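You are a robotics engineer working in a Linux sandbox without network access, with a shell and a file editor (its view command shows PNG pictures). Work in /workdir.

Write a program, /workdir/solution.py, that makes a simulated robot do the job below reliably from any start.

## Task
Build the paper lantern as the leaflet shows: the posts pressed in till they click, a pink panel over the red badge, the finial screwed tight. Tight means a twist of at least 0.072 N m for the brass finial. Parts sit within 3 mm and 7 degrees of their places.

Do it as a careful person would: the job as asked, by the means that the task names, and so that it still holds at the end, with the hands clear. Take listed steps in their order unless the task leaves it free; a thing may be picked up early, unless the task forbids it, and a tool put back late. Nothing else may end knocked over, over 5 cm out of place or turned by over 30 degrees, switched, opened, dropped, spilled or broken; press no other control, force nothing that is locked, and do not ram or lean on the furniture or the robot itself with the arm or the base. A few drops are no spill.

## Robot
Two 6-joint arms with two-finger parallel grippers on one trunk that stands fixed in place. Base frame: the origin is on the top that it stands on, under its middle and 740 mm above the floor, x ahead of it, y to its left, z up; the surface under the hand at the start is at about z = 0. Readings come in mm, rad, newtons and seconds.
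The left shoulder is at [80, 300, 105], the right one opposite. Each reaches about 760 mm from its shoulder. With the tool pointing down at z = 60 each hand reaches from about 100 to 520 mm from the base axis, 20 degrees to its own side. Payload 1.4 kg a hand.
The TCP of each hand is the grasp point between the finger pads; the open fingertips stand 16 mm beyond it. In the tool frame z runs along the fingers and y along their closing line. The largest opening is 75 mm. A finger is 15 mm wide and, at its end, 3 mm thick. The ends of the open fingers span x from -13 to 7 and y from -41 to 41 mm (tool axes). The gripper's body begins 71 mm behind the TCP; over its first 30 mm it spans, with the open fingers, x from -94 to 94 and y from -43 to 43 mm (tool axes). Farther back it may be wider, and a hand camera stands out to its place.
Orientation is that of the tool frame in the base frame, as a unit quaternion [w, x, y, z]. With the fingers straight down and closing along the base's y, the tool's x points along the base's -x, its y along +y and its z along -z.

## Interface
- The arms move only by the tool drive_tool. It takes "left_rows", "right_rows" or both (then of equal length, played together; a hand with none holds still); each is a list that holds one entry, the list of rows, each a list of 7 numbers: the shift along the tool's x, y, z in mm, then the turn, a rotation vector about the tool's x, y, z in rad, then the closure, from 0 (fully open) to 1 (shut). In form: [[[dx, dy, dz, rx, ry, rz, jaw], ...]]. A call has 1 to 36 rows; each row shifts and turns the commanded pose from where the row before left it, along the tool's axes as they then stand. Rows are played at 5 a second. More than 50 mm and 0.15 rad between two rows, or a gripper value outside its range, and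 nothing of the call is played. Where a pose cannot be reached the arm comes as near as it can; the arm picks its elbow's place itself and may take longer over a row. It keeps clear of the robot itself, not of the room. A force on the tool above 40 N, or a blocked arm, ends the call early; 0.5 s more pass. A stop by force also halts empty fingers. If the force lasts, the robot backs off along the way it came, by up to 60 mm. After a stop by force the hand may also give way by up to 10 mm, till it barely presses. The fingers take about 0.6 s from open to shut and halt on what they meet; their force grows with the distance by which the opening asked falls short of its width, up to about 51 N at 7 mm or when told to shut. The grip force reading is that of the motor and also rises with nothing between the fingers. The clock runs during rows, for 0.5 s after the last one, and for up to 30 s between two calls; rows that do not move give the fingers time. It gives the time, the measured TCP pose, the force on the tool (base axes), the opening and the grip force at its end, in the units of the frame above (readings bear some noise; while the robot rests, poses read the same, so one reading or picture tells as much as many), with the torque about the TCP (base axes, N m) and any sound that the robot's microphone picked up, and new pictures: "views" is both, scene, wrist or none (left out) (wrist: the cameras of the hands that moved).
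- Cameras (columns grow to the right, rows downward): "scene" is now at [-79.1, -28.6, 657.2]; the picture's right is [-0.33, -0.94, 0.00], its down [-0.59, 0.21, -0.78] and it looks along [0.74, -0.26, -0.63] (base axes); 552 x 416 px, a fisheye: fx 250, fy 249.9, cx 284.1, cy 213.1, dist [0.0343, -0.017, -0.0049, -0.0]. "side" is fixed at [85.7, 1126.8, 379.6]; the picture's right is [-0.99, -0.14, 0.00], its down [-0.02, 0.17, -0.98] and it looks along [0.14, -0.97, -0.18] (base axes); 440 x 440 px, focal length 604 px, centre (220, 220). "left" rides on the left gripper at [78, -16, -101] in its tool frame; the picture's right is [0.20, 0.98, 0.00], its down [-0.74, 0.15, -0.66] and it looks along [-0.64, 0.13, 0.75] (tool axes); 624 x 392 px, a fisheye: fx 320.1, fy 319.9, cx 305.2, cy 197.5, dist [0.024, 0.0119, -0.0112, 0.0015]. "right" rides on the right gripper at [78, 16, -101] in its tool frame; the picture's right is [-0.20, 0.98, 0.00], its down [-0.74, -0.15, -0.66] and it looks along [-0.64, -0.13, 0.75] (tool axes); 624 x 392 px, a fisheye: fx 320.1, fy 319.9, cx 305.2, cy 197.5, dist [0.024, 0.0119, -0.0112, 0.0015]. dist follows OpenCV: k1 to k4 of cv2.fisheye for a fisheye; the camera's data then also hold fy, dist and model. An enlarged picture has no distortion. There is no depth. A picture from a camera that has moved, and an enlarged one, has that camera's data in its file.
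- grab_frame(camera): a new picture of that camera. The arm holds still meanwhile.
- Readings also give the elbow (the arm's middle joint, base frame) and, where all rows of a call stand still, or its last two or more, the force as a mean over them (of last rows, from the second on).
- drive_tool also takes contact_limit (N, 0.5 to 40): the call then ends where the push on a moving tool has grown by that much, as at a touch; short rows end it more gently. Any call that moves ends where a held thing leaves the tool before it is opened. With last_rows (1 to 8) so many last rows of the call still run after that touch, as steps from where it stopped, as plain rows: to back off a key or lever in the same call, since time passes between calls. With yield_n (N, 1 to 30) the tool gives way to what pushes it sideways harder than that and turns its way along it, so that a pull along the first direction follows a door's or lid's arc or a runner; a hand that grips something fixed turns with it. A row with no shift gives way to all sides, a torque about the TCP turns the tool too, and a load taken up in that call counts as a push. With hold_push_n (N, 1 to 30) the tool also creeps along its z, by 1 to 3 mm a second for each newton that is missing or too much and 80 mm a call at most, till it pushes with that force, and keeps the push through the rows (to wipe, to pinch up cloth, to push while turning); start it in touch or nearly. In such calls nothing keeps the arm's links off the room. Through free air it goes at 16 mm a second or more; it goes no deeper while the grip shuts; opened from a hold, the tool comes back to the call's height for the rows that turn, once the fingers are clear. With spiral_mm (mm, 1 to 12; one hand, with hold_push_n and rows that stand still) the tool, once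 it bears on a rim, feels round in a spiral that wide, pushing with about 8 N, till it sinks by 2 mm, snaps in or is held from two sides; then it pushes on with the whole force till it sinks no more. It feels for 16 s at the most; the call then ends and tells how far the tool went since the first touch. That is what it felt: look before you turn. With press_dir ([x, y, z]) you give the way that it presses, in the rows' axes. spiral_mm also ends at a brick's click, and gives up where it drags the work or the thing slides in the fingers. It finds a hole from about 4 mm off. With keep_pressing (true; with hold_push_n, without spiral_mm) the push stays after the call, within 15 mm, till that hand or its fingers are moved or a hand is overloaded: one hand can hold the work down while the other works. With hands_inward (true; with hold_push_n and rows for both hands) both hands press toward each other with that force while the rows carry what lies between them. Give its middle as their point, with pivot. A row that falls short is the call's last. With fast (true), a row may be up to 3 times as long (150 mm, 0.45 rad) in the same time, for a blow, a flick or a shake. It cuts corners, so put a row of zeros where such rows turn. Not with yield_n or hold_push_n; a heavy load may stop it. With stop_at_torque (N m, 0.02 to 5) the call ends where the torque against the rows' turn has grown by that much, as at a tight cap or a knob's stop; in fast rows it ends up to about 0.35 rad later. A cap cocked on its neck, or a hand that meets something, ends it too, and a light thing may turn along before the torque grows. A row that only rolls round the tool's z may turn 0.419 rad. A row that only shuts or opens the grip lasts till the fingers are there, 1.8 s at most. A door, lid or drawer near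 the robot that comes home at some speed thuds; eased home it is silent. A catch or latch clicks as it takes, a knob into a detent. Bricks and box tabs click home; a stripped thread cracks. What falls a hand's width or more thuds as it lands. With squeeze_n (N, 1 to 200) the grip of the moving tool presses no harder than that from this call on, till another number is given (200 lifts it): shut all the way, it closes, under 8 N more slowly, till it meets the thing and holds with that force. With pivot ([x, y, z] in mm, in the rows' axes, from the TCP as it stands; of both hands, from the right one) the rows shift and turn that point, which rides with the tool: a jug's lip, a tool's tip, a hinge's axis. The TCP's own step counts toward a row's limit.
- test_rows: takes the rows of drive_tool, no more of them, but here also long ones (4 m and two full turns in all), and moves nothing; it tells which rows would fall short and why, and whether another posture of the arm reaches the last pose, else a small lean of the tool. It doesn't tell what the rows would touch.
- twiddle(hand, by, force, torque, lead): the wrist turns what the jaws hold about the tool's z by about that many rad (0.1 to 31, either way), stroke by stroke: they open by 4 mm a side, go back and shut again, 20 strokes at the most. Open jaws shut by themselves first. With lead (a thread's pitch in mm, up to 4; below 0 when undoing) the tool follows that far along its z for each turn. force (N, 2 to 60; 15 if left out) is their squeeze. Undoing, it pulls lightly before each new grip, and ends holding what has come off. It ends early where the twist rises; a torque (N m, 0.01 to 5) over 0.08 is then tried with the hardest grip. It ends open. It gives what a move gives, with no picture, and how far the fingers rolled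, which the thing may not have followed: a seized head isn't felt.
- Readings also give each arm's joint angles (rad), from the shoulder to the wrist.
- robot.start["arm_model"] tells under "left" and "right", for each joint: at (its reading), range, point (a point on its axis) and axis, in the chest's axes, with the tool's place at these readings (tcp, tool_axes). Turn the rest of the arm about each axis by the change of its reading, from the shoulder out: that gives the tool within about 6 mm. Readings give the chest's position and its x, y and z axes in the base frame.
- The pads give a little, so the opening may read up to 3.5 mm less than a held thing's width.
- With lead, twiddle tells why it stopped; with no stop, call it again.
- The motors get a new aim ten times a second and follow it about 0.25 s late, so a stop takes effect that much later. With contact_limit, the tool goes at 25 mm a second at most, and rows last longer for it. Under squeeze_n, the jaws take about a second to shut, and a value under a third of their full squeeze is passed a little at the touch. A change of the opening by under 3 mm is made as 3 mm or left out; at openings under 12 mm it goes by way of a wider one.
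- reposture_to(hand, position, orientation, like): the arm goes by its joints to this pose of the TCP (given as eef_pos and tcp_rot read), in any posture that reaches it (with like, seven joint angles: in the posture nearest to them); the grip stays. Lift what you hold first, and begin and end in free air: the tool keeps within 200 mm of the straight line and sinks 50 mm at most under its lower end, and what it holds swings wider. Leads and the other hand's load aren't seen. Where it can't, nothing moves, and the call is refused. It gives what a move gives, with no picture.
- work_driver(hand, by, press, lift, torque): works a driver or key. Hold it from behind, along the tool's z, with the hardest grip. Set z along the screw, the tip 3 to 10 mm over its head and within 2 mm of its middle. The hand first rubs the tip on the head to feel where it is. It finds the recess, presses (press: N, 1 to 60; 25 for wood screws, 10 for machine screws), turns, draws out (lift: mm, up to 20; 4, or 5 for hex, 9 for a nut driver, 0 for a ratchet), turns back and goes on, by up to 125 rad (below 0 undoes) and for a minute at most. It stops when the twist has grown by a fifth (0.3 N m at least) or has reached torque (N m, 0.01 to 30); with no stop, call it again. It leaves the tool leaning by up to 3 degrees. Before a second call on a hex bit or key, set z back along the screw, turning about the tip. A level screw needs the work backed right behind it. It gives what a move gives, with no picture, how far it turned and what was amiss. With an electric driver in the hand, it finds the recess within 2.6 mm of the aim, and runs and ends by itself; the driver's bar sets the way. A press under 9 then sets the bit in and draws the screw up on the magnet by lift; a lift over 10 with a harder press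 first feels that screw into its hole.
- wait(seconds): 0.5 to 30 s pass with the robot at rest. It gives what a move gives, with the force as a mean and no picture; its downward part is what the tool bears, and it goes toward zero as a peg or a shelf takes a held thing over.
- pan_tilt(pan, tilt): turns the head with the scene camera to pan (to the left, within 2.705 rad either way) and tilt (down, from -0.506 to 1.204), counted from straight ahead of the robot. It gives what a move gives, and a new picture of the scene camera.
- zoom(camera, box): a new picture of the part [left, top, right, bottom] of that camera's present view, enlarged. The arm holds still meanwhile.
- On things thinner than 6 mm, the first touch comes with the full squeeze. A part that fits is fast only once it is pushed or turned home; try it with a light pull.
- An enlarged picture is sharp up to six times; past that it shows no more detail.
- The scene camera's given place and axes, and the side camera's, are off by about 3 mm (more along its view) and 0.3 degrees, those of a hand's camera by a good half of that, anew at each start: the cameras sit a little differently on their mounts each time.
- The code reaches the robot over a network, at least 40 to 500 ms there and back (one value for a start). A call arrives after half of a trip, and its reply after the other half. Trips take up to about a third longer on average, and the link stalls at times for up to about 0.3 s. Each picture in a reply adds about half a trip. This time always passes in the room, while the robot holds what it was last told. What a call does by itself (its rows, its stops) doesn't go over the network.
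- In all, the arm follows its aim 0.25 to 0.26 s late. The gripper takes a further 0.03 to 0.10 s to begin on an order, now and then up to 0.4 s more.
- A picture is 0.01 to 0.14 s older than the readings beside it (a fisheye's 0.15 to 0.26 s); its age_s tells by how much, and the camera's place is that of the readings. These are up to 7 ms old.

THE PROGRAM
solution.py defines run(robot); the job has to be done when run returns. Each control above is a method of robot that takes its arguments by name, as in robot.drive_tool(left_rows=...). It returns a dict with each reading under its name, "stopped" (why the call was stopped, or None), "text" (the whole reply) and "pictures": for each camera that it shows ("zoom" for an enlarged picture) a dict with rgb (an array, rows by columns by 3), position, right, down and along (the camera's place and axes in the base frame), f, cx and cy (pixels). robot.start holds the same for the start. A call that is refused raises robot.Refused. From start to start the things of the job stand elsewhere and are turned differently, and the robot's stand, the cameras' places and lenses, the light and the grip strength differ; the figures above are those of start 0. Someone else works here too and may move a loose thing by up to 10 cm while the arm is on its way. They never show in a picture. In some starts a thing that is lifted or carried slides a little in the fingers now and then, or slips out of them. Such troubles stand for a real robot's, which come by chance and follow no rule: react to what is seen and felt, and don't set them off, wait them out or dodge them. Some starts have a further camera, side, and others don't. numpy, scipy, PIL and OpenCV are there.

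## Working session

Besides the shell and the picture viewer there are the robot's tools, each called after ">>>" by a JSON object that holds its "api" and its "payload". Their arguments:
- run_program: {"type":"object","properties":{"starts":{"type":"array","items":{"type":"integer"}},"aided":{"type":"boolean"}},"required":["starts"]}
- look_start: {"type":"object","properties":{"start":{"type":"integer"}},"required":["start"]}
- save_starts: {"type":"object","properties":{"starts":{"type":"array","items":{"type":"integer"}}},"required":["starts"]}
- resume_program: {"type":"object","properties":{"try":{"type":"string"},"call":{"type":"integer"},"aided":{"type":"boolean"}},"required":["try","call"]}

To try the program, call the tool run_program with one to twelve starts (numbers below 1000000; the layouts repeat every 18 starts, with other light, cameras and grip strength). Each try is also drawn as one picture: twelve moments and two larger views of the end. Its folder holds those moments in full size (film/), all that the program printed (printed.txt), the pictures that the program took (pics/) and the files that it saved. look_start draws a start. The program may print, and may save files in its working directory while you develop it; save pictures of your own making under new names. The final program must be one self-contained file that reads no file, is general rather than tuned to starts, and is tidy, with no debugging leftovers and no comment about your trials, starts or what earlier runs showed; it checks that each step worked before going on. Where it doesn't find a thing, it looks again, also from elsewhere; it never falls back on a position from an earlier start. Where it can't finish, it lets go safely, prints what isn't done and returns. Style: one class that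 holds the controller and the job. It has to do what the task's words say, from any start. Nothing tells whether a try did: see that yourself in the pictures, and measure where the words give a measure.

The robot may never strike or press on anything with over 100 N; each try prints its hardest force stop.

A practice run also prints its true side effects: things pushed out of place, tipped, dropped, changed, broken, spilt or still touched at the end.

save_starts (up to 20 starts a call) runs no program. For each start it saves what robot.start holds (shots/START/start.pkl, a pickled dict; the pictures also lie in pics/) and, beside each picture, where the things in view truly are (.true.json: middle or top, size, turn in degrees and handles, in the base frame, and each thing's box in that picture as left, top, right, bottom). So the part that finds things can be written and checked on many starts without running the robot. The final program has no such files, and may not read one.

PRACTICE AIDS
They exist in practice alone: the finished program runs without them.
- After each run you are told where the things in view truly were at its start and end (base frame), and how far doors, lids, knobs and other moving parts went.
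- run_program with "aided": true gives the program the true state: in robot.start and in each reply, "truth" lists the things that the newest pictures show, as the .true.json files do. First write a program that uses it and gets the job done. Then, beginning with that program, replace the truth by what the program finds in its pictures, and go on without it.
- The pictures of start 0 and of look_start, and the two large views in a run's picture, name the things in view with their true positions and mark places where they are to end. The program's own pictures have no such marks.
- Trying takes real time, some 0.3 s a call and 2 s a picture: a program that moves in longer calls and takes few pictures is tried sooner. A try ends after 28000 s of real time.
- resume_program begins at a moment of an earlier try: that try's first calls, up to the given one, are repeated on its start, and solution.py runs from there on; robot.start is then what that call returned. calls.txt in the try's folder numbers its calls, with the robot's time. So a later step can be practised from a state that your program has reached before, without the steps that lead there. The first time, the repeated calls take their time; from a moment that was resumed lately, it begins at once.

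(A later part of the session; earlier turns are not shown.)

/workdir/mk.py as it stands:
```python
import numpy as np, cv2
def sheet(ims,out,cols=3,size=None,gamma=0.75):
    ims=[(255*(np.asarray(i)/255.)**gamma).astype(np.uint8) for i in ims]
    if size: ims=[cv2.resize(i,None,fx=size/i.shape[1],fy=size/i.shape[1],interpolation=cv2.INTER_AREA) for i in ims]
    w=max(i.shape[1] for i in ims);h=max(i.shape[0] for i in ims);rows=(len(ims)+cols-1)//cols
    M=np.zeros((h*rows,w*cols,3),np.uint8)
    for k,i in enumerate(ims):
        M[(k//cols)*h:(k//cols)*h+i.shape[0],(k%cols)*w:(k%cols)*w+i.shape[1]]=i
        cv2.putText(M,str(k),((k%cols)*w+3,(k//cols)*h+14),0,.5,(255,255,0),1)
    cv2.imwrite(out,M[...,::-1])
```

```bash
cd /workdir && cat src/k_*.py src/l_*.py
```

```text
    # ------------------------------------------------------------ finding the parts

    def patches(self, picture, kind):
        """The places on the table where a patch of a part's colour and size shows, with a merit."""
        step, look, hides = 3, LOOKS[kind], self.hider(picture['node'], kind)
        grid = np.stack(np.meshgrid(np.arange(0, 600., step), np.arange(-800, 750., step),
                                    look.height), -1)[:, :, 0]
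        points = apply(inv(self.where(picture['node'])), grid)
        mask = tinted(picture, project(picture, points), look.tints) & (points[..., 2] > 0)
        mask[mask] = ~hides(points[mask])
        near = cv2.GaussianBlur(mask.astype(np.float32), (0, 0), look.radius * .5 / step)
        r = int(2 * look.radius / step)
        padded = np.pad(near, r, 'edge')
        around = np.sort([np.roll(padded, np.int64(spot[:2]), (0, 1))[r:-r, r:-r]
                          for spot in ring(r, 0, sides=8)], 0)
        merit = near - around[:7].mean(0)
        x, y = grid[..., 0], grid[..., 1]
        peaks = (merit == cv2.dilate(merit, np.ones((15, 15)))) & (merit > .1)
        peaks &= (x < 535) & (y > -765) & ((x > 100) | (abs(abs(y) - 300) > 120))
        if self.left_bound is not None:
            peaks &= y < self.left_bound
        return zip(merit[peaks], grid[peaks] * [1, 1, 0])

    def fit_loose(self, picture, kind, place):
        """The best fit of a loose part near this place; its merit counts edges and colour."""
        look, shape = LOOKS[kind], self.shape_of(kind)
        before = heading(self.where(kind)) if kind == 'base' and kind in self.lost else 0
        C, hides = self.where(picture['node']), self.hider(picture['node'], kind)
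        view, trials = suited(picture, kind), []
        slopes = self.relation(picture['node'], None)[1]
        for stance in look.stances:
            T = inv(C) @ pose(place, (0, 0, before)) @ stance
            axes, sway = adjoint(inv(stance) @ pose(stance[:3, 3])), adjoint(inv(C @ T)) @ slopes
            reach = picture['f'] * (6 + .7 * look.radius) / length(T[:3, 3])
            T, merit = slide_onto_edges(view, shape, T, axes[:, :2] @ axes[:, :2].T, hides, reach)
            trials.append((merit, T, axes @ np.diag(look.doubt ** 2) @ axes.T + sway @ self.covariance @ sway.T))
        trials.sort(key=lambda trial: -trial[0])
        fits = [fit_outline(view, shape, T, spread, hides, 1) for _, T, spread in trials[:5]]
        fits = [fit for fit in fits if fit and fit.shown > 50]
        for fit in fits:
            rim, outward = fit.line.pixels[fit.line.rim], fit.line.normal[fit.line.rim]
            inside, outside = (tinted(picture, rim + way * outward, look.tints) for way in (-4, 4))
            colour = (inside.sum() - outside.sum()) / max(len(rim), 1)
            fit.merit += .15 if shape.half[2] > 60 else .4 * min(colour, .6)
            if kind == 'finial':
                fit.merit += .22 * hole_shows(picture, fit.T)
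            whole = outline(view, shape, fit.T, lambda points: np.zeros(len(points), bool))
            fit.share = fit.line.size.sum() / whole.size.sum()
            fit.T = C @ fit.T
        return max(fits, key=lambda fit: fit.merit, default=None)

    def confirm(self, picture, kind, place):
        """Fits a loose part near this place, closely; if it is there, it joins the estimate."""
        fit = self.fit_loose(picture, kind, place)
        shape, faint = self.shape_of(kind), self.kinds[kind].faint
        if not fit or fit.merit < .7 - faint:
            return False
        middle = self.hints[kind] = apply(fit.T, shape.middle)
        if picture['node'] == 'scene':
            picture = self.snap('scene', middle, 1.15 * length(shape.half) + 35)
            fit = self.fit_loose(picture, kind, place if kind == 'kit' else middle * [1, 1, 0])
        if not fit or fit.merit < .84 - faint or fit.share < .5:
            return False
        T, look = fit.T, LOOKS[kind]
        self.add_part(kind, kind, T, np.maximum([8, 8, 4, .02, .02, .08], look.doubt))
        if kind in ('base', 'kit'):
            self.rests_on(kind, 0)
        if not self.measure(picture, kind) or (kind == 'kit' and not self.unpack_kit(picture)):
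            self.parts.pop(kind, None)
            return False
        if kind == 'base':
            self.badge_seen &= any(part.kind == 'post' and part.parent == 'base'
                                   for part in self.parts.values())
            self.read_badge(picture)
        if kind == 'roof':
            if lean(T) < .03 and (self.spare is None or T[2, 3] > BOARD / 2):
                self.rests_on(kind, BOARD)
            if self.spare is None:
                self.spare = self.where(kind)[:3, 3]
            self.right_bound = min(self.right_bound, T[1, 3] - 290)
        if kind == 'finial' and lean(T) < .2 and self.spare is not None and length(T[:3, 3] - self.spare) < 40:
            self.rests_on(kind, self.spare[2])
        self.right_bound = min(self.right_bound, T[1, 3] - 120)
        return True

    def unpack_kit(self, picture):
        """Takes the posts and panels of their board as parts, if the panels' colours show."""
        kit, C = self.where('kit'), self.where(picture['node'])
        sorts = []
        for x in RACK_PLACES:
            rim = apply(inv(C) @ kit, [(x + 2, 112 + y, z) for y in (-32, 32) for z in range(92, 114, 3)])
            pink, green = (tinted(picture, project(picture, rim), [tint]).sum() for tint in (PINK, GREEN))
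            sorts.append('pink panel' if pink > green else 'green panel' if green > pink else None)
        left_over = [sort for sort in ('pink panel', 'green panel') if sorts.count(sort) < 2]
        if sorts.count(None) == len(left_over) == 1:
            sorts[sorts.index(None)] = left_over[0]
        if not sorts.count('pink panel') == sorts.count('green panel') == 2:
            return False
        del self.parts['kit']
        self.left_bound = kit[1, 3] + 200
        self.racks = [(kit @ T, half) for T, half in
                      [block(150, 120, 0, 8, (0, 72)), block(142, 14, 0, 24)]
                      + [block(11, 34, 0, 27, (x, 112)) for x in RACK_PLACES]]
        for k, (x, sort) in enumerate(zip(RACK_PLACES, sorts), 1):
            post = self.add_part(f'post {k}', 'post', pose((x, 0, 12)), [.7, .7, .5, .01, .01, .02], 'kit')
            post.buried, post.home = 26, post.local
            panel = self.add_part(f'{sort} {k}', 'panel', pose((x, 112, 8), (0, 0, -np.pi / 2)),
                                  [.8, 1.5, .5, .01, .04, .02], 'kit')
            panel.buried, panel.home, panel.sort = 29, panel.local, sort
        return True

    def read_badge(self, picture):
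        """Turns the base's frame so that its badge is on the -y side, once the badge shows."""
        if self.badge_seen:
            return
        base = self.parts['base']
        spots = [(x, -56.5, z) for x in range(-15, 16, 5) for z in (12, 15, 18)]
        for turn in turns(4):
            T = inv(self.where(picture['node'])) @ base.local @ turn
            facing = inv(T)[1, 3] < -80
            if facing and tinted(picture, project(picture, apply(T, spots)), [RED]).mean() > .4:
                A = adjoint(inv(turn))
                base.local, self.badge_seen = base.local @ turn, True
                self.covariance[base.states] = A @ self.covariance[base.states]
                self.covariance[:, base.states] = self.covariance[:, base.states] @ A.T
                for part in self.parts.values():
                    if part.parent == 'base':
                        part.local, part.seat = inv(turn) @ part.local, inv(turn) @ part.seat
                return

    def seek_badge(self):
        """Looks round the base for its badge, with either hand's camera."""
        arm = self.arms[self.random.choice(list(self.arms))]
        self.make_way(arm, 'base')
        self.calibrate(arm)
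        if not self.badge_seen:
            raise Setback('cannot find the badge', weight=2)

    def search_pictures(self, pictures, kinds):
        """Looks for the kinds in the pictures. Returns the missing ones."""
        missing = []
        for kind in kinds:
            found = sorted(((merit, k, place) for k, picture in enumerate(pictures)
                            for merit, place in self.patches(self.recall(picture), kind)),
                           key=lambda patch: -patch[0])
            found = [(k, place) for _, k, place in found[:6]]
            if kind == 'base' and kind in self.lost:
                spots = self.lost[kind] * [1, 1, 0] + ([(0, 0, 0)] + ring(65, 0, sides=6))
                found = [(k, spot) for spot in spots for k in range(len(pictures))] + found
            if not any(self.confirm(self.recall(pictures[k]), kind, place) for k, place in found):
                missing.append(kind)
        return missing

    def find(self, kinds, near=None):
        """Looks for loose parts over the table, round after round with the arms elsewhere."""
        table = np.array([(x, y, 20.) for x in range(70, 520, 30) for y in range(-720, 620, 30)])
        worth = np.ones(len(table)) if near is None else .01 + (length(table - near) < 150)
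        for round_ in range(6):
            self.hints = {}
            if self.left_bound is not None:
                worth *= table[:, 1] < self.left_bound
            for arm in self.arms.values():
                self.park(arm, table, worth)
            shown = ~self.hider('scene', None)(apply(inv(self.where('scene')), table))
            pictures, least = [], .1 * worth[shown].sum()
            for y in (-500, -180, 150, 450):
                tile = shown & (abs(table[:, 1] - y) < 225)
                if worth[tile & (abs(table[:, 1] - y) < 165)].sum() > least:
                    pictures.append((self.snap('scene', np.array([290., y, 30]), 270), tile))
            for _, tile in pictures:
                worth[tile] *= .1
            kinds = self.search_pictures([picture for picture, _ in pictures], kinds)
            worth /= worth.sum()
            for kind in set(kinds) & set(self.hints):
                around = length(table - self.hints[kind]) < LOOKS[kind].radius + 35
                worth += .5 * around / max(around.sum(), 1)
            if kinds and round_ > 1 and 'base' in self.parts:
                spot = table[np.argmax(worth * self.random.uniform(.7, 1, len(worth)))]
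                worth[length(table - spot) < 120] *= .3
                kinds = self.search_pictures(self.peer_at(spot), kinds)
            if not kinds:
                return
        raise Setback('cannot find the ' + ', the '.join(kinds), weight=3)

    def find_again(self, part, near):
        """Looks for a lost part: one from the board first where it stood, then over the table."""
        if part.kind in LOOKS:
            return self.find([part.kind], near)
        sort = part.sort
        for arm in self.arms.values():
            self.park(arm, apply(self.where('kit') @ part.home, self.kinds[part.kind].balls[:, :3]))
        self.add_part(part.name, part.kind, part.home, [2, 2, 1, .02, .04, .03], 'kit')
        part.sort, part.buried = sort, 28
        if not self.look('scene', [part.name], 110)[0]:
            del self.parts[part.name]
            raise Setback(f'cannot find the {part.name}', weight=4)

    def peer_at(self, point):
        """Pictures of a place from the hand that is nearer to it."""
        arm = self.arms['left' if point[1] > 0 else 'right']
        if not arm.calibrated:
            self.make_way(arm, 'base')
            self.calibrate(arm)
        Q = self.viewpoints(arm, point, 200, 400, 30)
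        if arm.load or not len(Q):
            return []
        arm.jaw = 0
        self.travel(arm, Q[length(Q - self.posture(arm)).argmin()])
        return [self.snap(arm.side)]

    def survey(self):
        """Lifts the hands over whatever may stand on the table, and finds the parts."""
        if not self.racks:
            self.racks = [block(200, 2000, 0, 142, (350, 0))]
            for arm in self.arms.values():
                lifts = np.linspace(0, .3, 5)[1:, None] * [0, 1, 0, 0, 0, 0]
                self.follow(arm, self.posture(arm) - lifts, 0)
        self.find(self.unseen())

    def unseen(self):
        seen = [*self.parts, *self.lost] + ['kit'] * (self.left_bound is not None)
        return [kind for kind in LOOKS if kind not in seen]

    # ------------------------------------------------------------ the finial

    def plan_stand_up(self, part):
        """An arm, a grip on the lying finial and a pose over the spare place, most upright.

        If it cannot be set upright, it is laid there with its knob toward the arm.
        """
        hold, T = HOLDS[part.kind], self.where(part.name)
        back, up = raised(-hold.back), raised(hold.lift)
        G = np.array([raised(9) @ tool_turn(flip * np.pi, (-1) ** flip * tilt * DEG) @ raised(-8)
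                      for tilt in range(44, 130, 4) for flip in (0, 1)])
        tips = np.repeat([0, 10, 20, 30, 90], 24)
        P = (pose(self.spare + UP) @ np.tile(turns(24), (5, 1, 1))
             @ pose((12, 0, 0)) @ spin(1, tips * DEG) @ pose((-12, 0, 0)))
        slants = np.array([0, -7, 7, -14, 14])
        rolls = spin(2, np.arctan2(-T[2, 1], -T[2, 0]) + slants * DEG)
        picks = T @ rolls @ G[:, None] @ raised(0)
        picks[..., 2, 3] += abs(slants) * .3
        puts = P @ G[:, None]
        blocks, best = self.obstacles([part.name]), None

        def costs(arm, T, floor):
            Q = joints_for(arm.foot.local, np.stack([T, T @ back, up @ T], 1))
            cost, hand = self.strain(arm, Q).max(1), hand_balls(arm.side, 34)
            for k in np.argsort(cost)[:min(40, np.isfinite(cost).sum())]:
                bulk, tips = (self.clearance(arm, Q[k], balls, blocks + [ground(floor)], False).min()
                              for balls in (hand[:36], hand))
                yield (cost[k] + 3 * max(12 - bulk, 0) if bulk > 4 and tips > -1.5 else np.inf), k

        for arm in self.arms.values():
            toward = P[:, :2, 2] @ unit(arm.foot.local[:2, 3] - self.spare[:2])
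            awkward = .5 * tips + (tips == 90) * (90 - 30 * toward)
            for g in range(len(G)):
                take, r = min(((cost + 1.5 * abs(slants[r]), r) for cost, r
                               in costs(arm, picks[g], self.foot_of(part))), default=(np.inf, 0))
                if take < (best.cost if best else np.inf):
                    total, k = min(((take + cost + awkward[k], k) for cost, k
                                    in costs(arm, puts[g], self.spare)), default=(np.inf, 0))
                    if total < (best.cost if best else np.inf):
                        best = Record(cost=total, arm=arm, grip=inv(T) @ picks[g, r],
                                      goal=P[k] @ inv(rolls[r]))
        return best

    def foot_of(self, part):
        """The lowest point of a part."""
        corners = apply(self.where(part.name), np.concatenate(self.kinds[part.kind].shape.solids))
        return corners[corners[:, 2].argmin()]

    def stand_up(self, part):
        plan, hold = self.plan_stand_up(part), HOLDS[part.kind]
        if not plan:
            raise Setback(f'no arm can take the {part.name}')
        arm = plan.arm
        if not self.ready(arm, part):
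            return
        self.pick(part, arm, plan.grip)
        T = plan.goal @ inv(part.local)
        self.travel(arm, self.reach(arm, raised(hold.lift) @ T))
        self.glide(arm, raised(4) @ T, step=4)
        self.settle(arm, self.reach(arm, raised(4) @ T), 2)
        for sink in (2, 4, 6):
            if self.foot_of(part)[2] > self.spare[2] + .5:
                self.glide(arm, raised(-sink) @ T, step=2)
        self.lose(part)
        self.draw_back(arm, wider=10)
        if self.confirm(self.snap(arm.side), part.kind, self.spare * [1, 1, 0]):
            del self.lost[part.name]

    def on_rod(self, height):
        return apply(self.where('frame'), (0, 0, 62 - ROD_TOP + height))

    def round_rod(self, strokes, headings, height):
        """The postures that hold the finial at this height of the rod from these headings."""
        level, x, z, _ = HOLDS['finial'].spots[0]
        return joints_for(strokes.arm.foot.local, pose(self.on_rod(height + level))
                          @ tool_turn(np.asarray(headings), strokes.tilt * DEG) @ pose((-x, 0, -z)))

    def plan_strokes(self):
        """Arms and tilts of the tool, best first, with the headings they sweep clockwise."""
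        blocks, plans = self.obstacles(['finial', 'roof', 'frame']), []
        for arm in self.arms.values():
            outward = np.arctan2(*(self.on_rod(0) - arm.foot.local[:3, 3])[1::-1])
            headings = outward + np.arange(60, -61, -5) * DEG
            for tilt in range(16, 49, 4):
                plan = Record(arm=arm, tilt=tilt)
                Q = self.round_rod(plan, headings, ROD_TOP + HOVER)
                easy = self.room(arm, Q) > .045
                if easy.any():
                    easy[easy] = self.clearance(arm, Q[easy], hand_balls(arm.side, 40), blocks, False) > 8
                if easy.sum() > 8:
                    plan.cost = 300 / easy.sum() + .5 * tilt + .5 * self.strain(arm, Q[easy]).mean()
                    plan.headings = np.linspace(*headings[easy][[0, -1]], 2 + int(easy.sum() * .6))
                    plans.append(plan)
        return sorted(plans, key=lambda plan: plan.cost)

    def sight_finial(self, arm):
        """Measures the lantern and, closely, the finial on it."""
        self.doubt(self.parts['base'], [.3, .3, 0, 0, 0, .005], self.where('base'))
        self.doubt(self.parts['roof'], [.5, .5, 0, 0, 0, .01])
        self.look('scene', ['roof', 'base', 'frame'], 140)
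        return self.look(arm.side, ['finial', 'roof'], 45)[0]

    def set_on_rod(self, arm, strokes):
        """Sets the held finial on the rod, and knows it by the height that it sinks to."""
        part, grip = arm.load, inv(arm.load.local)
        turn = strokes.headings[0] - heading(self.where('base')) - np.arctan2(grip[1, 2], grip[0, 2])
        part.seat = pose(apply(inv(self.where('base')), self.on_rod(0)), (0, 0, turn))
        arm.aside = 5.5 * unit(grip[:2, 1])
        self.travel(arm, self.over_seat(arm, ROD_TOP + HOVER + 5))
        self.doubt(part, [1, .1, 1, .004, .03, .004])
        for aside in [arm.aside] + FEELING:
            if not self.sight_finial(arm):
                raise Setback('the finial has moved in the fingers')
            arm.aside = np.array(aside, float)
            self.line_up(arm, ROD_TOP + 4, .7 + .2 * length(arm.aside))
            self.lower(arm, 1)
            self.look(arm.side, ['roof', 'finial'])
            if length(arm.aside) > 5:
                self.rests_on('finial', 62, 'frame', level=1)
            elif self.height(part) < ROD_TOP - 1.1:
                return
            self.lower(arm, ROD_TOP + HOVER)
        raise Setback('the finial does not go on the rod')

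    def stroke(self, strokes, height):
        """Turns the gripped finial by one stroke and lets go. Tells if it ran freely."""
        arm = strokes.arm
        try:
            self.follow(arm, self.round_rod(strokes, strokes.headings, height - 2), stop_at_torque=.09)
            return True
        except Setback:
            return False
        finally:
            self.set_jaws(arm, 33)

    def grip_on_rod(self, strokes, start, height, squeeze):
        """Swings the open hand round the finial to a heading and grips it there."""
        arm, part = strokes.arm, self.parts['finial']
        now = start + wrap(np.arctan2(*self.where(arm.side)[1::-1, 2]) - start)
        headings = np.linspace(now, start, 2 + int(abs(start - now) / .13))
        Q = self.round_rod(strokes, headings, height + .5)
        self.follow(arm, Q)
        self.settle(arm, Q[-1], 1.3)
        if not squeeze:
            return
        self.set_jaws(arm, 0, squeeze_n=squeeze)
        if abs(arm.width - arm.hold.width) > 3:
            self.set_jaws(arm, 33)
            if not self.sight_finial(arm):
                self.lose(part)
            raise Setback('the finial is not in the fingers')

    def twist_at(self, strokes, heading):
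        """Turns to this heading; returns the torque that the hand then reads round the rod."""
        arm = strokes.arm
        reply = self.follow(arm, self.round_rod(strokes, [heading], .5), rest=0)
        lever = (self.where(arm.side)[:3, 3] - self.on_rod(0)) / 1000
        return reply[arm.side + '_wrist_torque'][2] + np.cross(lever, arm.force)[2]

    def feel_twist(self, strokes, squeeze, idle=0):
        """Turns by a short stroke in steps. Returns the mean twist, less that of the idle hand."""
        start, first, *headings = strokes.headings.mean() + np.arange(18, -19, -6) * DEG
        self.grip_on_rod(strokes, start, 0, squeeze)
        self.twist_at(strokes, first)
        twists = []
        for heading in headings:
            twists.append(self.twist_at(strokes, heading) - idle)
            if twists[1:] and min(twists[-2:]) > 2.5 * TIGHT:
                break
        if squeeze:
            self.set_jaws(strokes.arm, 33)
        return np.mean(twists)

    def tighten(self, strokes, squeeze):
        """Tells if the twist stays well over the mark through two short strokes.

        The grip is so light that it slips before the whole lantern turns.
        """
        idle = self.feel_twist(strokes, 0)
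        return all(self.feel_twist(strokes, squeeze, idle) > 1.2 * TIGHT for _ in range(2))

    def screw_down(self, strokes):
        """Works the finial down the rod, from the open hand round it, till it is tight."""
        arm, part, squeeze = strokes.arm, self.parts['finial'], 19
        fall = PITCH * abs(strokes.headings[0] - strokes.headings[-1]) / (2 * np.pi)
        for count in range(int(1.4 * ROD_TOP / fall)):
            if count % 4 == 0:
                self.doubt(part, [.3, .3, .7, .005, .005, 0])
                self.sight_finial(arm)
            height = max(self.height(part), 0)
            self.grip_on_rod(strokes, strokes.headings[0], height, 18)
            if self.stroke(strokes, height) and self.height(part) > -.6:
                part.local = part.local @ raised(-fall)
            elif height < 2:
                if self.tighten(strokes, squeeze):
                    part.local[2, 3] = part.seat[2, 3]
                    return
                squeeze += 1.5
        raise Setback('the finial does not get tight', weight=4)

    def return_to_rod(self, strokes):
        """Brings the open hand round the finial that is on the rod."""
        arm, hold = strokes.arm, HOLDS['finial']
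        q = self.round_rod(strokes, strokes.headings.mean(), self.height(self.parts['finial']) + .5)
        way = self.way_back(arm, tool_at(arm.foot.local, q), hold.back)
        arm.jaw = 1 - hold.opening / 75
        self.travel(arm, way[-1])
        self.sight_finial(arm)
        arm.hold = hold
        self.follow(arm, way[::-1])

    def fit_finial(self):
        """Takes the next step with the finial: stands it up, takes it, sets it on or screws it down."""
        part, hold = self.parts['finial'], HOLDS['finial']
        if part.parent is None and lean(self.where('finial')) > .5:
            return self.stand_up(part)
        if part.parent is None:
            for self.strokes in self.plan_strokes():
                plan = self.plan(part, pose(self.on_rod(0)), [self.strokes.arm.side], [self.strokes.tilt] * 3)
                if plan:
                    return self.ready(plan.arm, part) and self.pick(part, plan.arm, plan.grip)
            raise Setback('no arm can put the finial on the rod')
        strokes, arm = self.strokes, self.strokes.arm
        if arm.load:
            self.set_on_rod(arm, strokes)
            arm.load = None
            self.attach(part, 'base', part.seat @ raised(self.height(part)), [.3, .3, .5, .01, .01, .02])
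            self.stroke(strokes, self.height(part) - 1)
        else:
            self.return_to_rod(strokes)
        self.screw_down(strokes)
        self.tight = True
```

```bash
cd /workdir && cat devlib.py ex9.py full.py rs.sh t21.py tmp/ed.py
```

```text
import pickle,glob,json,time,traceback,os
np.set_printoptions(precision=2,suppress=True,linewidth=200)
NAMES={'lantern base':'base','lantern panel':'panel','battery tea light':'light','top frame':'frame','lantern roof':'roof','lantern post':'post','brass finial':'finial'}
LOGF=open('log.txt','w')
def say(*a):print(*a,file=LOGF,flush=True)
def vals(a):return ' '.join('%.1f'%v for v in a)
def g6(d):return vals(d[:3])+' | '+vals(d[3:]/DEG)
LIMIT=[1100]
class Proxy:
    def __init__(s,robot,calls=0):s.r=robot;s.start=robot.start;s.Refused=robot.Refused;s.calls=calls;s.log=[];s.clock=0;s.truth=[];s.pics=0
    def __getattr__(s,n):
        f=getattr(s.r,n)
        def g(**k):
            if s.calls>=LIMIT[0]:raise RuntimeError('call limit')
            r=f(**k);s.calls+=1;s.clock=r.get('clock',s.clock);s.last=r;s.pics+=len(r.get('pictures',{}))
            if r.get('truth'):s.truth=r['truth']
            s.log.append((s.calls,n,k,{a:b for a,b in r.items() if a not in('pictures','truth')}))
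            extra=[l for l in r['text'].split('\n') if any(w in l.lower() for w in('sound','heard','stop','click','thud','crack','short','microph'))]
            if extra:say('   #%d'%s.calls,n,extra)
            return r
        return g
class Dev(LanternBuilder):
    def tag(s):return '#%d t%.0f'%(s.robot.calls,s.robot.clock)
    def measure(s,picture,name,*a,**k):
        before=s.relation(picture['node'],name)[0];global LASTFIT;LASTFIT=None;t0=time.process_time()
        r=super().measure(picture,name,*a,**k);f=LASTFIT
        if f:
            say('  ',s.tag(),'see',picture['node'],name,r,'sc %.2f sh %d su %.0f'%(f.score,f.shown,f.surprise),'d',g6(gap(before,s.relation(picture['node'],name)[0])),'cpu %.2f'%(time.process_time()-t0))
            if 'draw' not in picture:picture['draw']=(255*(picture['rgb']/255.)**.7).astype(np.uint8)
            for u in f.line.pixels[::2]:cv2.circle(picture['draw'],tuple(np.round(u).astype(int)),0,(0,255,0) if r else (255,0,0),-1)
            cv2.imwrite('fit_%03d%s.jpg'%(s.robot.calls,picture['node'][0]),picture['draw'][...,::-1],[1,92])
        return r
    def follow(s,arm,Q,*a,**k):
        r=super().follow(arm,Q,*a,**k)
        say('  ',s.tag(),arm.side[0],'move',len(Q),'at',vals(s.where(arm.side)[:3,3]),'qerr',vals((s.posture(arm)-Q[-1])*1e3),'way',arm.way.astype(int),'trim',vals(arm.trim*1e3),'off',vals(s.where(arm.side)[:3,3]-tool_at(arm.foot.local,Q[-1])[:3,3]),'F',vals(arm.force),'w',arm.width)
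        return r
    def lower(s,arm,*a,**k):
        super().lower(arm,*a,**k);s.note('   lower',a,'rel',g6(gap(s.seat_of(arm.load),s.where(arm.load.name))))
    def line_up(s,arm,*a,**k):
        super().line_up(arm,*a,**k);s.note('   lined',arm.aside,'rel',g6(gap(s.seat_of(arm.load),s.where(arm.load.name))))
    def slot_in(s,arm,*a):
        r=super().slot_in(arm,*a);s.note('   SLOT',r,'rel',g6(s.off_seat(arm.load)));return r
    def measure_movable(s,pics,part,*a):
        before=part.local;r=super().measure_movable(pics,part,*a);d=gap(before,part.local)
        if length(d[:3])>2 or length(d[3:])>.025:s.note('=== MOVED',part.name,g6(d))
        return r
    def sight_finial(s,arm):
        r=super().sight_finial(arm);s.note('   sighted',r,'rel',g6(gap(s.seat_of(s.parts['finial']),s.where('finial'))));s.versus('finial');return r
    def stroke(s,st,h):
        r=super().stroke(st,h);s.note('   STROKE',r,'h %.2f'%h,s.yaws(st) if h<.8 else '');return r
    def yaws(s,st):
        if not s.robot.truth:return ''
        s.robot.grab_frame(camera=st.arm.side);return [(t['name'][-5:],t['yaw'],t['tilt'],t['centre'][2]) for t in s.robot.truth if t['name'] in('lantern base','lantern roof','brass finial')]
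    def feel_twist(s,st,sq,*a):
        r=super().feel_twist(st,sq,*a);s.note('   FEEL',sq,'%.3f'%r,s.yaws(st) if sq else '');return r
    def twist_at(s,st,hd):
        r=super().twist_at(st,hd);s.note('   TWIST %.3f'%r,'w',st.arm.width,'hd %.0f'%(hd/DEG),'g',s.robot.last[st.arm.side+'_grasp_force']);return r
    def rests_on(s,name,*a,**k):
        before=s.where(name);super().rests_on(name,*a,**k);s.note('   rests',name,a,g6(gap(before,s.where(name))))
    def sight_load(s,arm):
        r=super().sight_load(arm);s.note('   sighted',r,'rel',g6(gap(s.seat_of(arm.load),s.where(arm.load.name))));s.versus(arm.load.name);return r
    def pick(s,part,arm,grip,*a,**k):
        s.note('=== pick',part.name,arm.side,'tilt %.0f'%(np.arccos(-grip[2,2])/DEG),'z %.0f'%grip[2,3]);return super().pick(part,arm,grip,*a,**k)
    def lose(s,part):
        s.note('=== LOSE',part.name);s.versus(part.name);super().lose(part)
    def recover(s):
        if s.lost:s.checkpoint('lost%d'%s.robot.calls)
        super().recover()
    def place(s,arm,*a,**k):
        part=arm.load;s.note('=== place',part.name);super().place(arm,*a,**k)
        s.note('placed',part.name,g6(gap(part.seat,part.local)));s.versus(part.name);s.checkpoint(part.name.replace(' ',''))
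    def note(s,*a):say(s.tag(),*a)
    def versus(s,name):
        k=s.parts[name].kind;m=s.middle(name);c=[t for t in s.robot.truth if NAMES.get(t['name'])==k]
        if c:
            t=min(c,key=lambda t:length(t['centre']-m));say('   truth',name,t['centre'],t['yaw'],t['tilt'],'est',vals(m),'%.1f %.1f'%(heading(s.where(name))/DEG,lean(s.where(name))/DEG))
    def checkpoint(s,tag):
        r=s.robot;s.robot=None;pickle.dump((r.calls,s.__dict__),open('ck_%s.pkl'%tag,'wb'));s.robot=r;s.note('checkpoint',tag,'call',r.calls)
    def fit_loose(s,picture,kind,place):
        f=super().fit_loose(picture,kind,place)
        s.note('   loose',kind,picture['node'],'f%d'%picture['f'],vals(place),f and 'merit %.2f score %.2f share %.2f at %s lean %.0f'%(f.merit,f.score,f.share,vals(f.T[:3,3]),lean(f.T)/DEG));return f
_fo=fit_outline
def fit_outline(*a,**k):
    global LASTFIT
    LASTFIT=_fo(*a,**k);return LASTFIT
_print=print
def print(*a,**k):
    _print(*a,**k)
    if 'file' not in k:_print('=== PRINT',*a,file=LOGF,flush=True)
def begin(robot,ck=None):
    if not ck:return Dev(Proxy(robot))
    calls,d=pickle.load(open(ck,'rb'));b=Dev.__new__(Dev);b.__dict__.update(d);b.robot=Proxy(robot,calls);b.kinds=make_kinds()
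    return b
def guarded(b,f):
    t0=time.time()
    try:f(b)
    except Exception:say(traceback.format_exc());print(traceback.format_exc()[-400:])
    pickle.dump(b.robot.log,open('log.pkl','wb'));b.checkpoint('end');print('calls',b.robot.calls,'pics',b.robot.pics,'clock',b.robot.clock,'real %.0f'%(time.time()-t0))
LIMIT[0]=950
def job(b):
    b.build();print('built')
    st=b.strokes;arm=st.arm
    b.note('TEST begin',b.yaws(st))
    for sq in (7,10,14,45):
        b.note('TEST squeeze',sq)
        b.feel_twist(st,sq,1)
        if 'crack' in b.heard:print('CRACK');break
def run(robot):guarded(begin(robot),job)
LIMIT[0]=800
def run(robot):guarded(begin(robot),lambda b:b.run())
#!/bin/bash
# rs.sh RUN CK LIMIT [expr]: builds a resume tail
cat > /workdir/tmp/tail.py <<P
LIMIT[0]=$3
def run(robot):guarded(begin(robot,'/workdir/runs/$1/ck_$2.pkl'),lambda b:${4:-b.run()})
P
/workdir/build.sh tmp/tail.py
grep "checkpoint $2 " /workdir/runs/$1/log.txt
exec(open('dev.py').read())
def load(f):
    p=json.load(open(f[:-4]+'.json'));p['rgb']=cv2.imread(f)[...,::-1].copy();return p
def pic_calls(run):
    L=pickle.load(open(f'runs/{run}/log.pkl','rb'))
    files=sorted((f for f in glob.glob(f'runs/{run}/pics/*.png') if not f.split('/')[-1].startswith('000')),key=lambda f:int(f.split('/')[-1].split('_')[0]))
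    calls=[n for n,name,k,r in L if name in('zoom','grab_frame','pan_tilt')]
    assert len(files)==len(calls),(len(files),len(calls))
    return dict(zip(calls,files))
class U(pickle.Unpickler):
    def find_class(s,m,n):
        return globals()[n] if n in globals() and m not in('builtins',) and 'numpy' not in m and m!='types' else super().find_class(m,n)
def restore(f):
    calls,d=U(open(f,'rb')).load();b=LanternBuilder.__new__(LanternBuilder);b.__dict__.update(d);b.kinds=make_kinds();return b
def sub(p,a,b):
    p='/workdir/'+p;s=open(p).read();assert s.count(a)==1,(p,s.count(a),a);open(p,'w').write(s.replace(a,b))
def cut(p,a,b,new):
    """replace from marker a up to (not including) marker b (None = end)"""
    p='/workdir/'+p;s=open(p).read();i=s.index(a);j=s.index(b,i) if b else len(s);open(p,'w').write(s[:i]+new+s[j:])
```

```bash
cd /workdir && ls runs | tail -30 && for r in runs/031_*; do echo $r; grep -E "PRINT" $r/log.txt | cut -c1-150; done
```

```text
028_start40
028_start44
029_start10
029_start11
029_start7
029_start9
030_start11
030_start12
030_start13
030_start14
030_start15
030_start16
030_start17
030_start2
030_start3
030_start6
030_start8
030_start9
031_start110
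031_start111
031_start114
031_start115
031_start117
031_start119
031_start120
031_start121
031_start122
031_start123
031_start124
031_start125
runs/031_start110
=== PRINT built
=== PRINT calls 624 pics 147 clock 1094.1 real 1669
runs/031_start111
=== PRINT the left arm was stopped in row 1 (left hand): the force on the tool passed its limit at 40 N (the readings are from after the stop); the co
=== PRINT the finial is not where it was
=== PRINT the finial is not where it was
=== PRINT the finial is not where it was
=== PRINT the finial is not where it was
=== PRINT built
=== PRINT calls 714 pics 196 clock 1495.7 real 2113
runs/031_start114
=== PRINT the right camera does not find the base
=== PRINT the right camera does not find the base
=== PRINT the right camera does not find the base
=== PRINT the right camera does not find the base
=== PRINT the right camera does not find the base
=== PRINT the right camera does not find the base
=== PRINT the right camera does not find the base
=== PRINT the right camera does not find the base
=== PRINT    ~~~~~~~~~~~~~^^^^^^
=== PRINT calls 149 pics 80 clock 218.1 real 306
runs/031_start115
=== PRINT the right arm was stopped in row 2 (right hand): the force on the tool passed its limit at 40 N (the readings are from after the stop); the 
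=== PRINT built
=== PRINT calls 594 pics 144 clock 1122.9 real 1761
runs/031_start117
=== PRINT the pink panel 1 is not where it was
=== PRINT no free way for the left arm
=== PRINT no free way for the left arm
=== PRINT no free way for the left arm
=== PRINT no free way for the left arm
=== PRINT no free way for the left arm
=== PRINT no arm can put a pink panel in its place
=== PRINT no arm can put a pink panel in its place
=== PRINT (lambda: self.fit_next(sort), lambda: not self.open_seats(sort))
=== PRINT calls 234 pics 88 clock 433.4 real 655
runs/031_start119
=== PRINT built
=== PRINT calls 597 pics 149 clock 1023.9 real 1762
runs/031_start120
=== PRINT the left arm was stopped in row 2 (left hand): the force on the tool passed its limit at 41 N (the readings are from after the stop); the co
=== PRINT the finial has slipped from the fingers
=== PRINT built
=== PRINT calls 748 pics 173 clock 1314.0 real 1979
runs/031_start121
=== PRINT the right arm was stopped in row 3 (right hand): the force on the tool passed its limit at 40 N (the readings are from after the stop); the 
=== PRINT the right arm was stopped in row 2 (right hand): the force on the tool passed its limit at 41 N (the readings are from after the stop); the 
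=== PRINT the right arm was stopped in row 1 (right hand): the force on the tool passed its limit at 40 N (the readings are from after the stop); the 
=== PRINT built
=== PRINT calls 651 pics 149 clock 1044.0 real 1703
runs/031_start122
=== PRINT built
=== PRINT calls 659 pics 152 clock 1170.7 real 1780
runs/031_start123
=== PRINT the base is not where it was
=== PRINT the finial is not where it was
=== PRINT built
=== PRINT calls 600 pics 159 clock 1048.5 real 1756
runs/031_start124
=== PRINT the finial is not where it was
=== PRINT built
=== PRINT calls 681 pics 177 clock 1200.3 real 1876
runs/031_start125
=== PRINT the finial is not where it was
=== PRINT built
=== PRINT calls 573 pics 139 clock 976.4 real 1580
```

```bash
cd /workdir && cat dev.py | head -30; grep -nE "===|placed|truth|SLOT|heard" runs/031_start117/log.txt | cut -c1-200 | tail -70
```

```text
import glob,pickle,json,time
open('/workdir/tmp/all.py','w').write(''.join(open(f).read()+'\n' for f in sorted(glob.glob('/workdir/src/[a-y]_*.py'))));exec(compile(open('/workdir/tmp/all.py').read(),'/workdir/tmp/all.py','exec'))
from mk import sheet
np.set_printoptions(precision=2,suppress=True,linewidth=170)
def truth(s):
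    th={}
    for f in sorted(glob.glob(f'/workdir/shots/{s}/pics/*.true.json')):
        for t in json.load(open(f))['things']: th[(t['name'],tuple(t.get('centre',[])))]=t
    return list(th.values())
def read_pose(r,side):
    w,x,y,z=r[side+'_tcp_rot'];return pose(r[side+'_eef_pos'],Rotation.from_quat([x,y,z,w]).as_rotvec())
def nothing(p):return np.zeros(len(p),bool)
def draw(pic,items,scale=1,gamma=.7):
    im=cv2.resize((255*(pic['rgb']/255.)**gamma).astype(np.uint8),None,fx=scale,fy=scale,interpolation=cv2.INTER_CUBIC)
    for it in items:
        line=it if not isinstance(it,tuple) else outline(pic,it[0],it[1],nothing,2000)
        for u in line.pixels: cv2.circle(im,tuple(np.round((u+.5)*scale-.5).astype(int)),1 if scale>1 else 0,(0,255,0),-1)
    return im
103:#60 t114 === pick light left tilt 32 z 28
111:#68 t128 === place light
115:#71 t134 === MOVED light 1.1 -1.3 2.8 | 0.1 0.1 0.1
121:#74 t136 === MOVED light 0.1 -0.3 -0.4 | 0.9 1.6 1.6
123:   truth light [286.0, 229.0, 57.0] 2.0 0 est 286.8 226.5 56.2 57.5 2.4
136:#83 t150 placed light -0.0 0.1 -0.3 | 0.0 -0.0 -0.0
137:   truth light [290.0, 228.0, 38.0] 1.0 0 est 288.8 226.0 37.3 56.1 0.0
139:#83 t150 === pick post 2 left tilt 8 z 88
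147:#91 t164 === place post 2
156:   truth post 2 [343.0, 254.0, 98.0] -109.0 1 est 342.6 252.0 98.2 -18.9 0.7
167:   #104 drive_tool ['heard: snap']
171:#107 t189 placed post 2 0.0 0.0 0.0 | 0.0 0.0 0.0
172:   truth post 2 [344.0, 255.0, 81.0] -109.0 0 est 343.4 252.9 80.6 -18.8 0.0
174:#107 t189 === pick post 1 left tilt 8 z 88
181:#114 t201 === place post 1
190:#120 t209 === MOVED post 1 0.7 0.2 2.0 | -0.0 0.0 0.0
192:   truth post 1 [314.0, 174.0, 98.0] -109.0 0 est 314.8 172.4 100.0 -18.8 0.6
208:#129 t223 === MOVED post 1 -0.8 -0.1 -1.9 | -0.1 -0.0 -0.0
210:   truth post 1 [315.0, 174.0, 98.0] -109.0 0 est 315.1 171.9 97.9 -18.9 0.2
218:   #134 drive_tool ['heard: snap']
222:#137 t238 placed post 1 0.0 0.0 0.0 | 0.0 0.0 0.0
223:   truth post 1 [317.0, 173.0, 81.0] -109.0 0 est 316.0 171.5 80.6 -18.8 0.0
225:#137 t238 === pick post 3 left tilt 8 z 88
235:#147 t252 === place post 3
244:   truth post 3 [261.0, 282.0, 98.0] -108.0 0 est 260.2 279.7 98.1 -18.8 0.2
255:   #161 drive_tool ['heard: snap']
259:#164 t279 placed post 3 0.0 0.0 0.0 | 0.0 0.0 0.0
260:   truth post 3 [263.0, 283.0, 81.0] -108.0 0 est 262.0 280.4 80.5 -18.8 0.0
262:#164 t279 === pick post 4 left tilt 12 z 88
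270:#172 t292 === place post 4
274:#175 t299 === MOVED post 4 1.5 1.3 -1.3 | 0.6 0.4 -0.0
281:   truth post 4 [233.0, 202.0, 97.0] -108.0 0 est 232.3 200.1 97.4 -18.5 0.2
292:   #186 drive_tool ['heard: snap']
296:#189 t321 placed post 4 0.0 0.0 0.0 | 0.0 0.0 0.0
297:   truth post 4 [235.0, 201.0, 81.0] -108.0 0 est 234.0 199.5 80.5 -18.8 0.0
299:#189 t321 === pick pink panel 1 left tilt 12 z 57
308:#198 t335 === LOSE pink panel 1
309:   truth pink panel 1 [226.0, 521.0, 63.0] -88.0 2 est 228.6 519.1 62.7 -88.0 4.6
310:=== PRINT the pink panel 1 is not where it was
315:#202 t343 === pick pink panel 1 left tilt 12 z 57
316:=== PRINT no free way for the left arm
317:#202 t343 === pick pink panel 1 left tilt 12 z 57
318:=== PRINT no free way for the left arm
319:#202 t343 === pick pink panel 1 left tilt 12 z 57
320:=== PRINT no free way for the left arm
321:#202 t343 === pick pink panel 1 left tilt 12 z 57
322:=== PRINT no free way for the left arm
323:#202 t343 === pick pink panel 1 left tilt 12 z 57
324:=== PRINT no free way for the left arm
325:#202 t343 === pick pink panel 1 left tilt 12 z 57
333:#210 t392 === place pink panel 1
342:   truth pink panel 1 [353.0, 198.0, 185.0] -92.0 30 est 353.1 197.2 184.8 -92.5 30.1
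349:   truth pink panel 1 [322.0, 223.0, 202.0] -110.0 14 est 321.2 221.3 201.5 -109.9 13.8
354:#221 t414    SLOT True rel -0.5 0.5 97.6 | 6.3 -1.5 -0.3
363:#225 t417 === MOVED pink panel 1 -1.3 -0.2 -2.2 | -0.2 0.3 0.3
365:   truth pink panel 1 [324.0, 216.0, 176.0] -109.0 6 est 324.5 215.0 173.3 -108.6 6.4
380:#234 t433 placed pink panel 1 0.1 -0.3 -0.5 | -0.0 0.1 -0.4
381:   truth pink panel 1 [330.0, 214.0, 81.0] -108.0 0 est 329.1 212.8 80.6 -108.9 0.1
383:=== PRINT no arm can put a pink panel in its place
384:=== PRINT no arm can put a pink panel in its place
408:=== PRINT (lambda: self.fit_next(sort), lambda: not self.open_seats(sort))
418:=== PRINT calls 234 pics 88 clock 433.4 real 655
```

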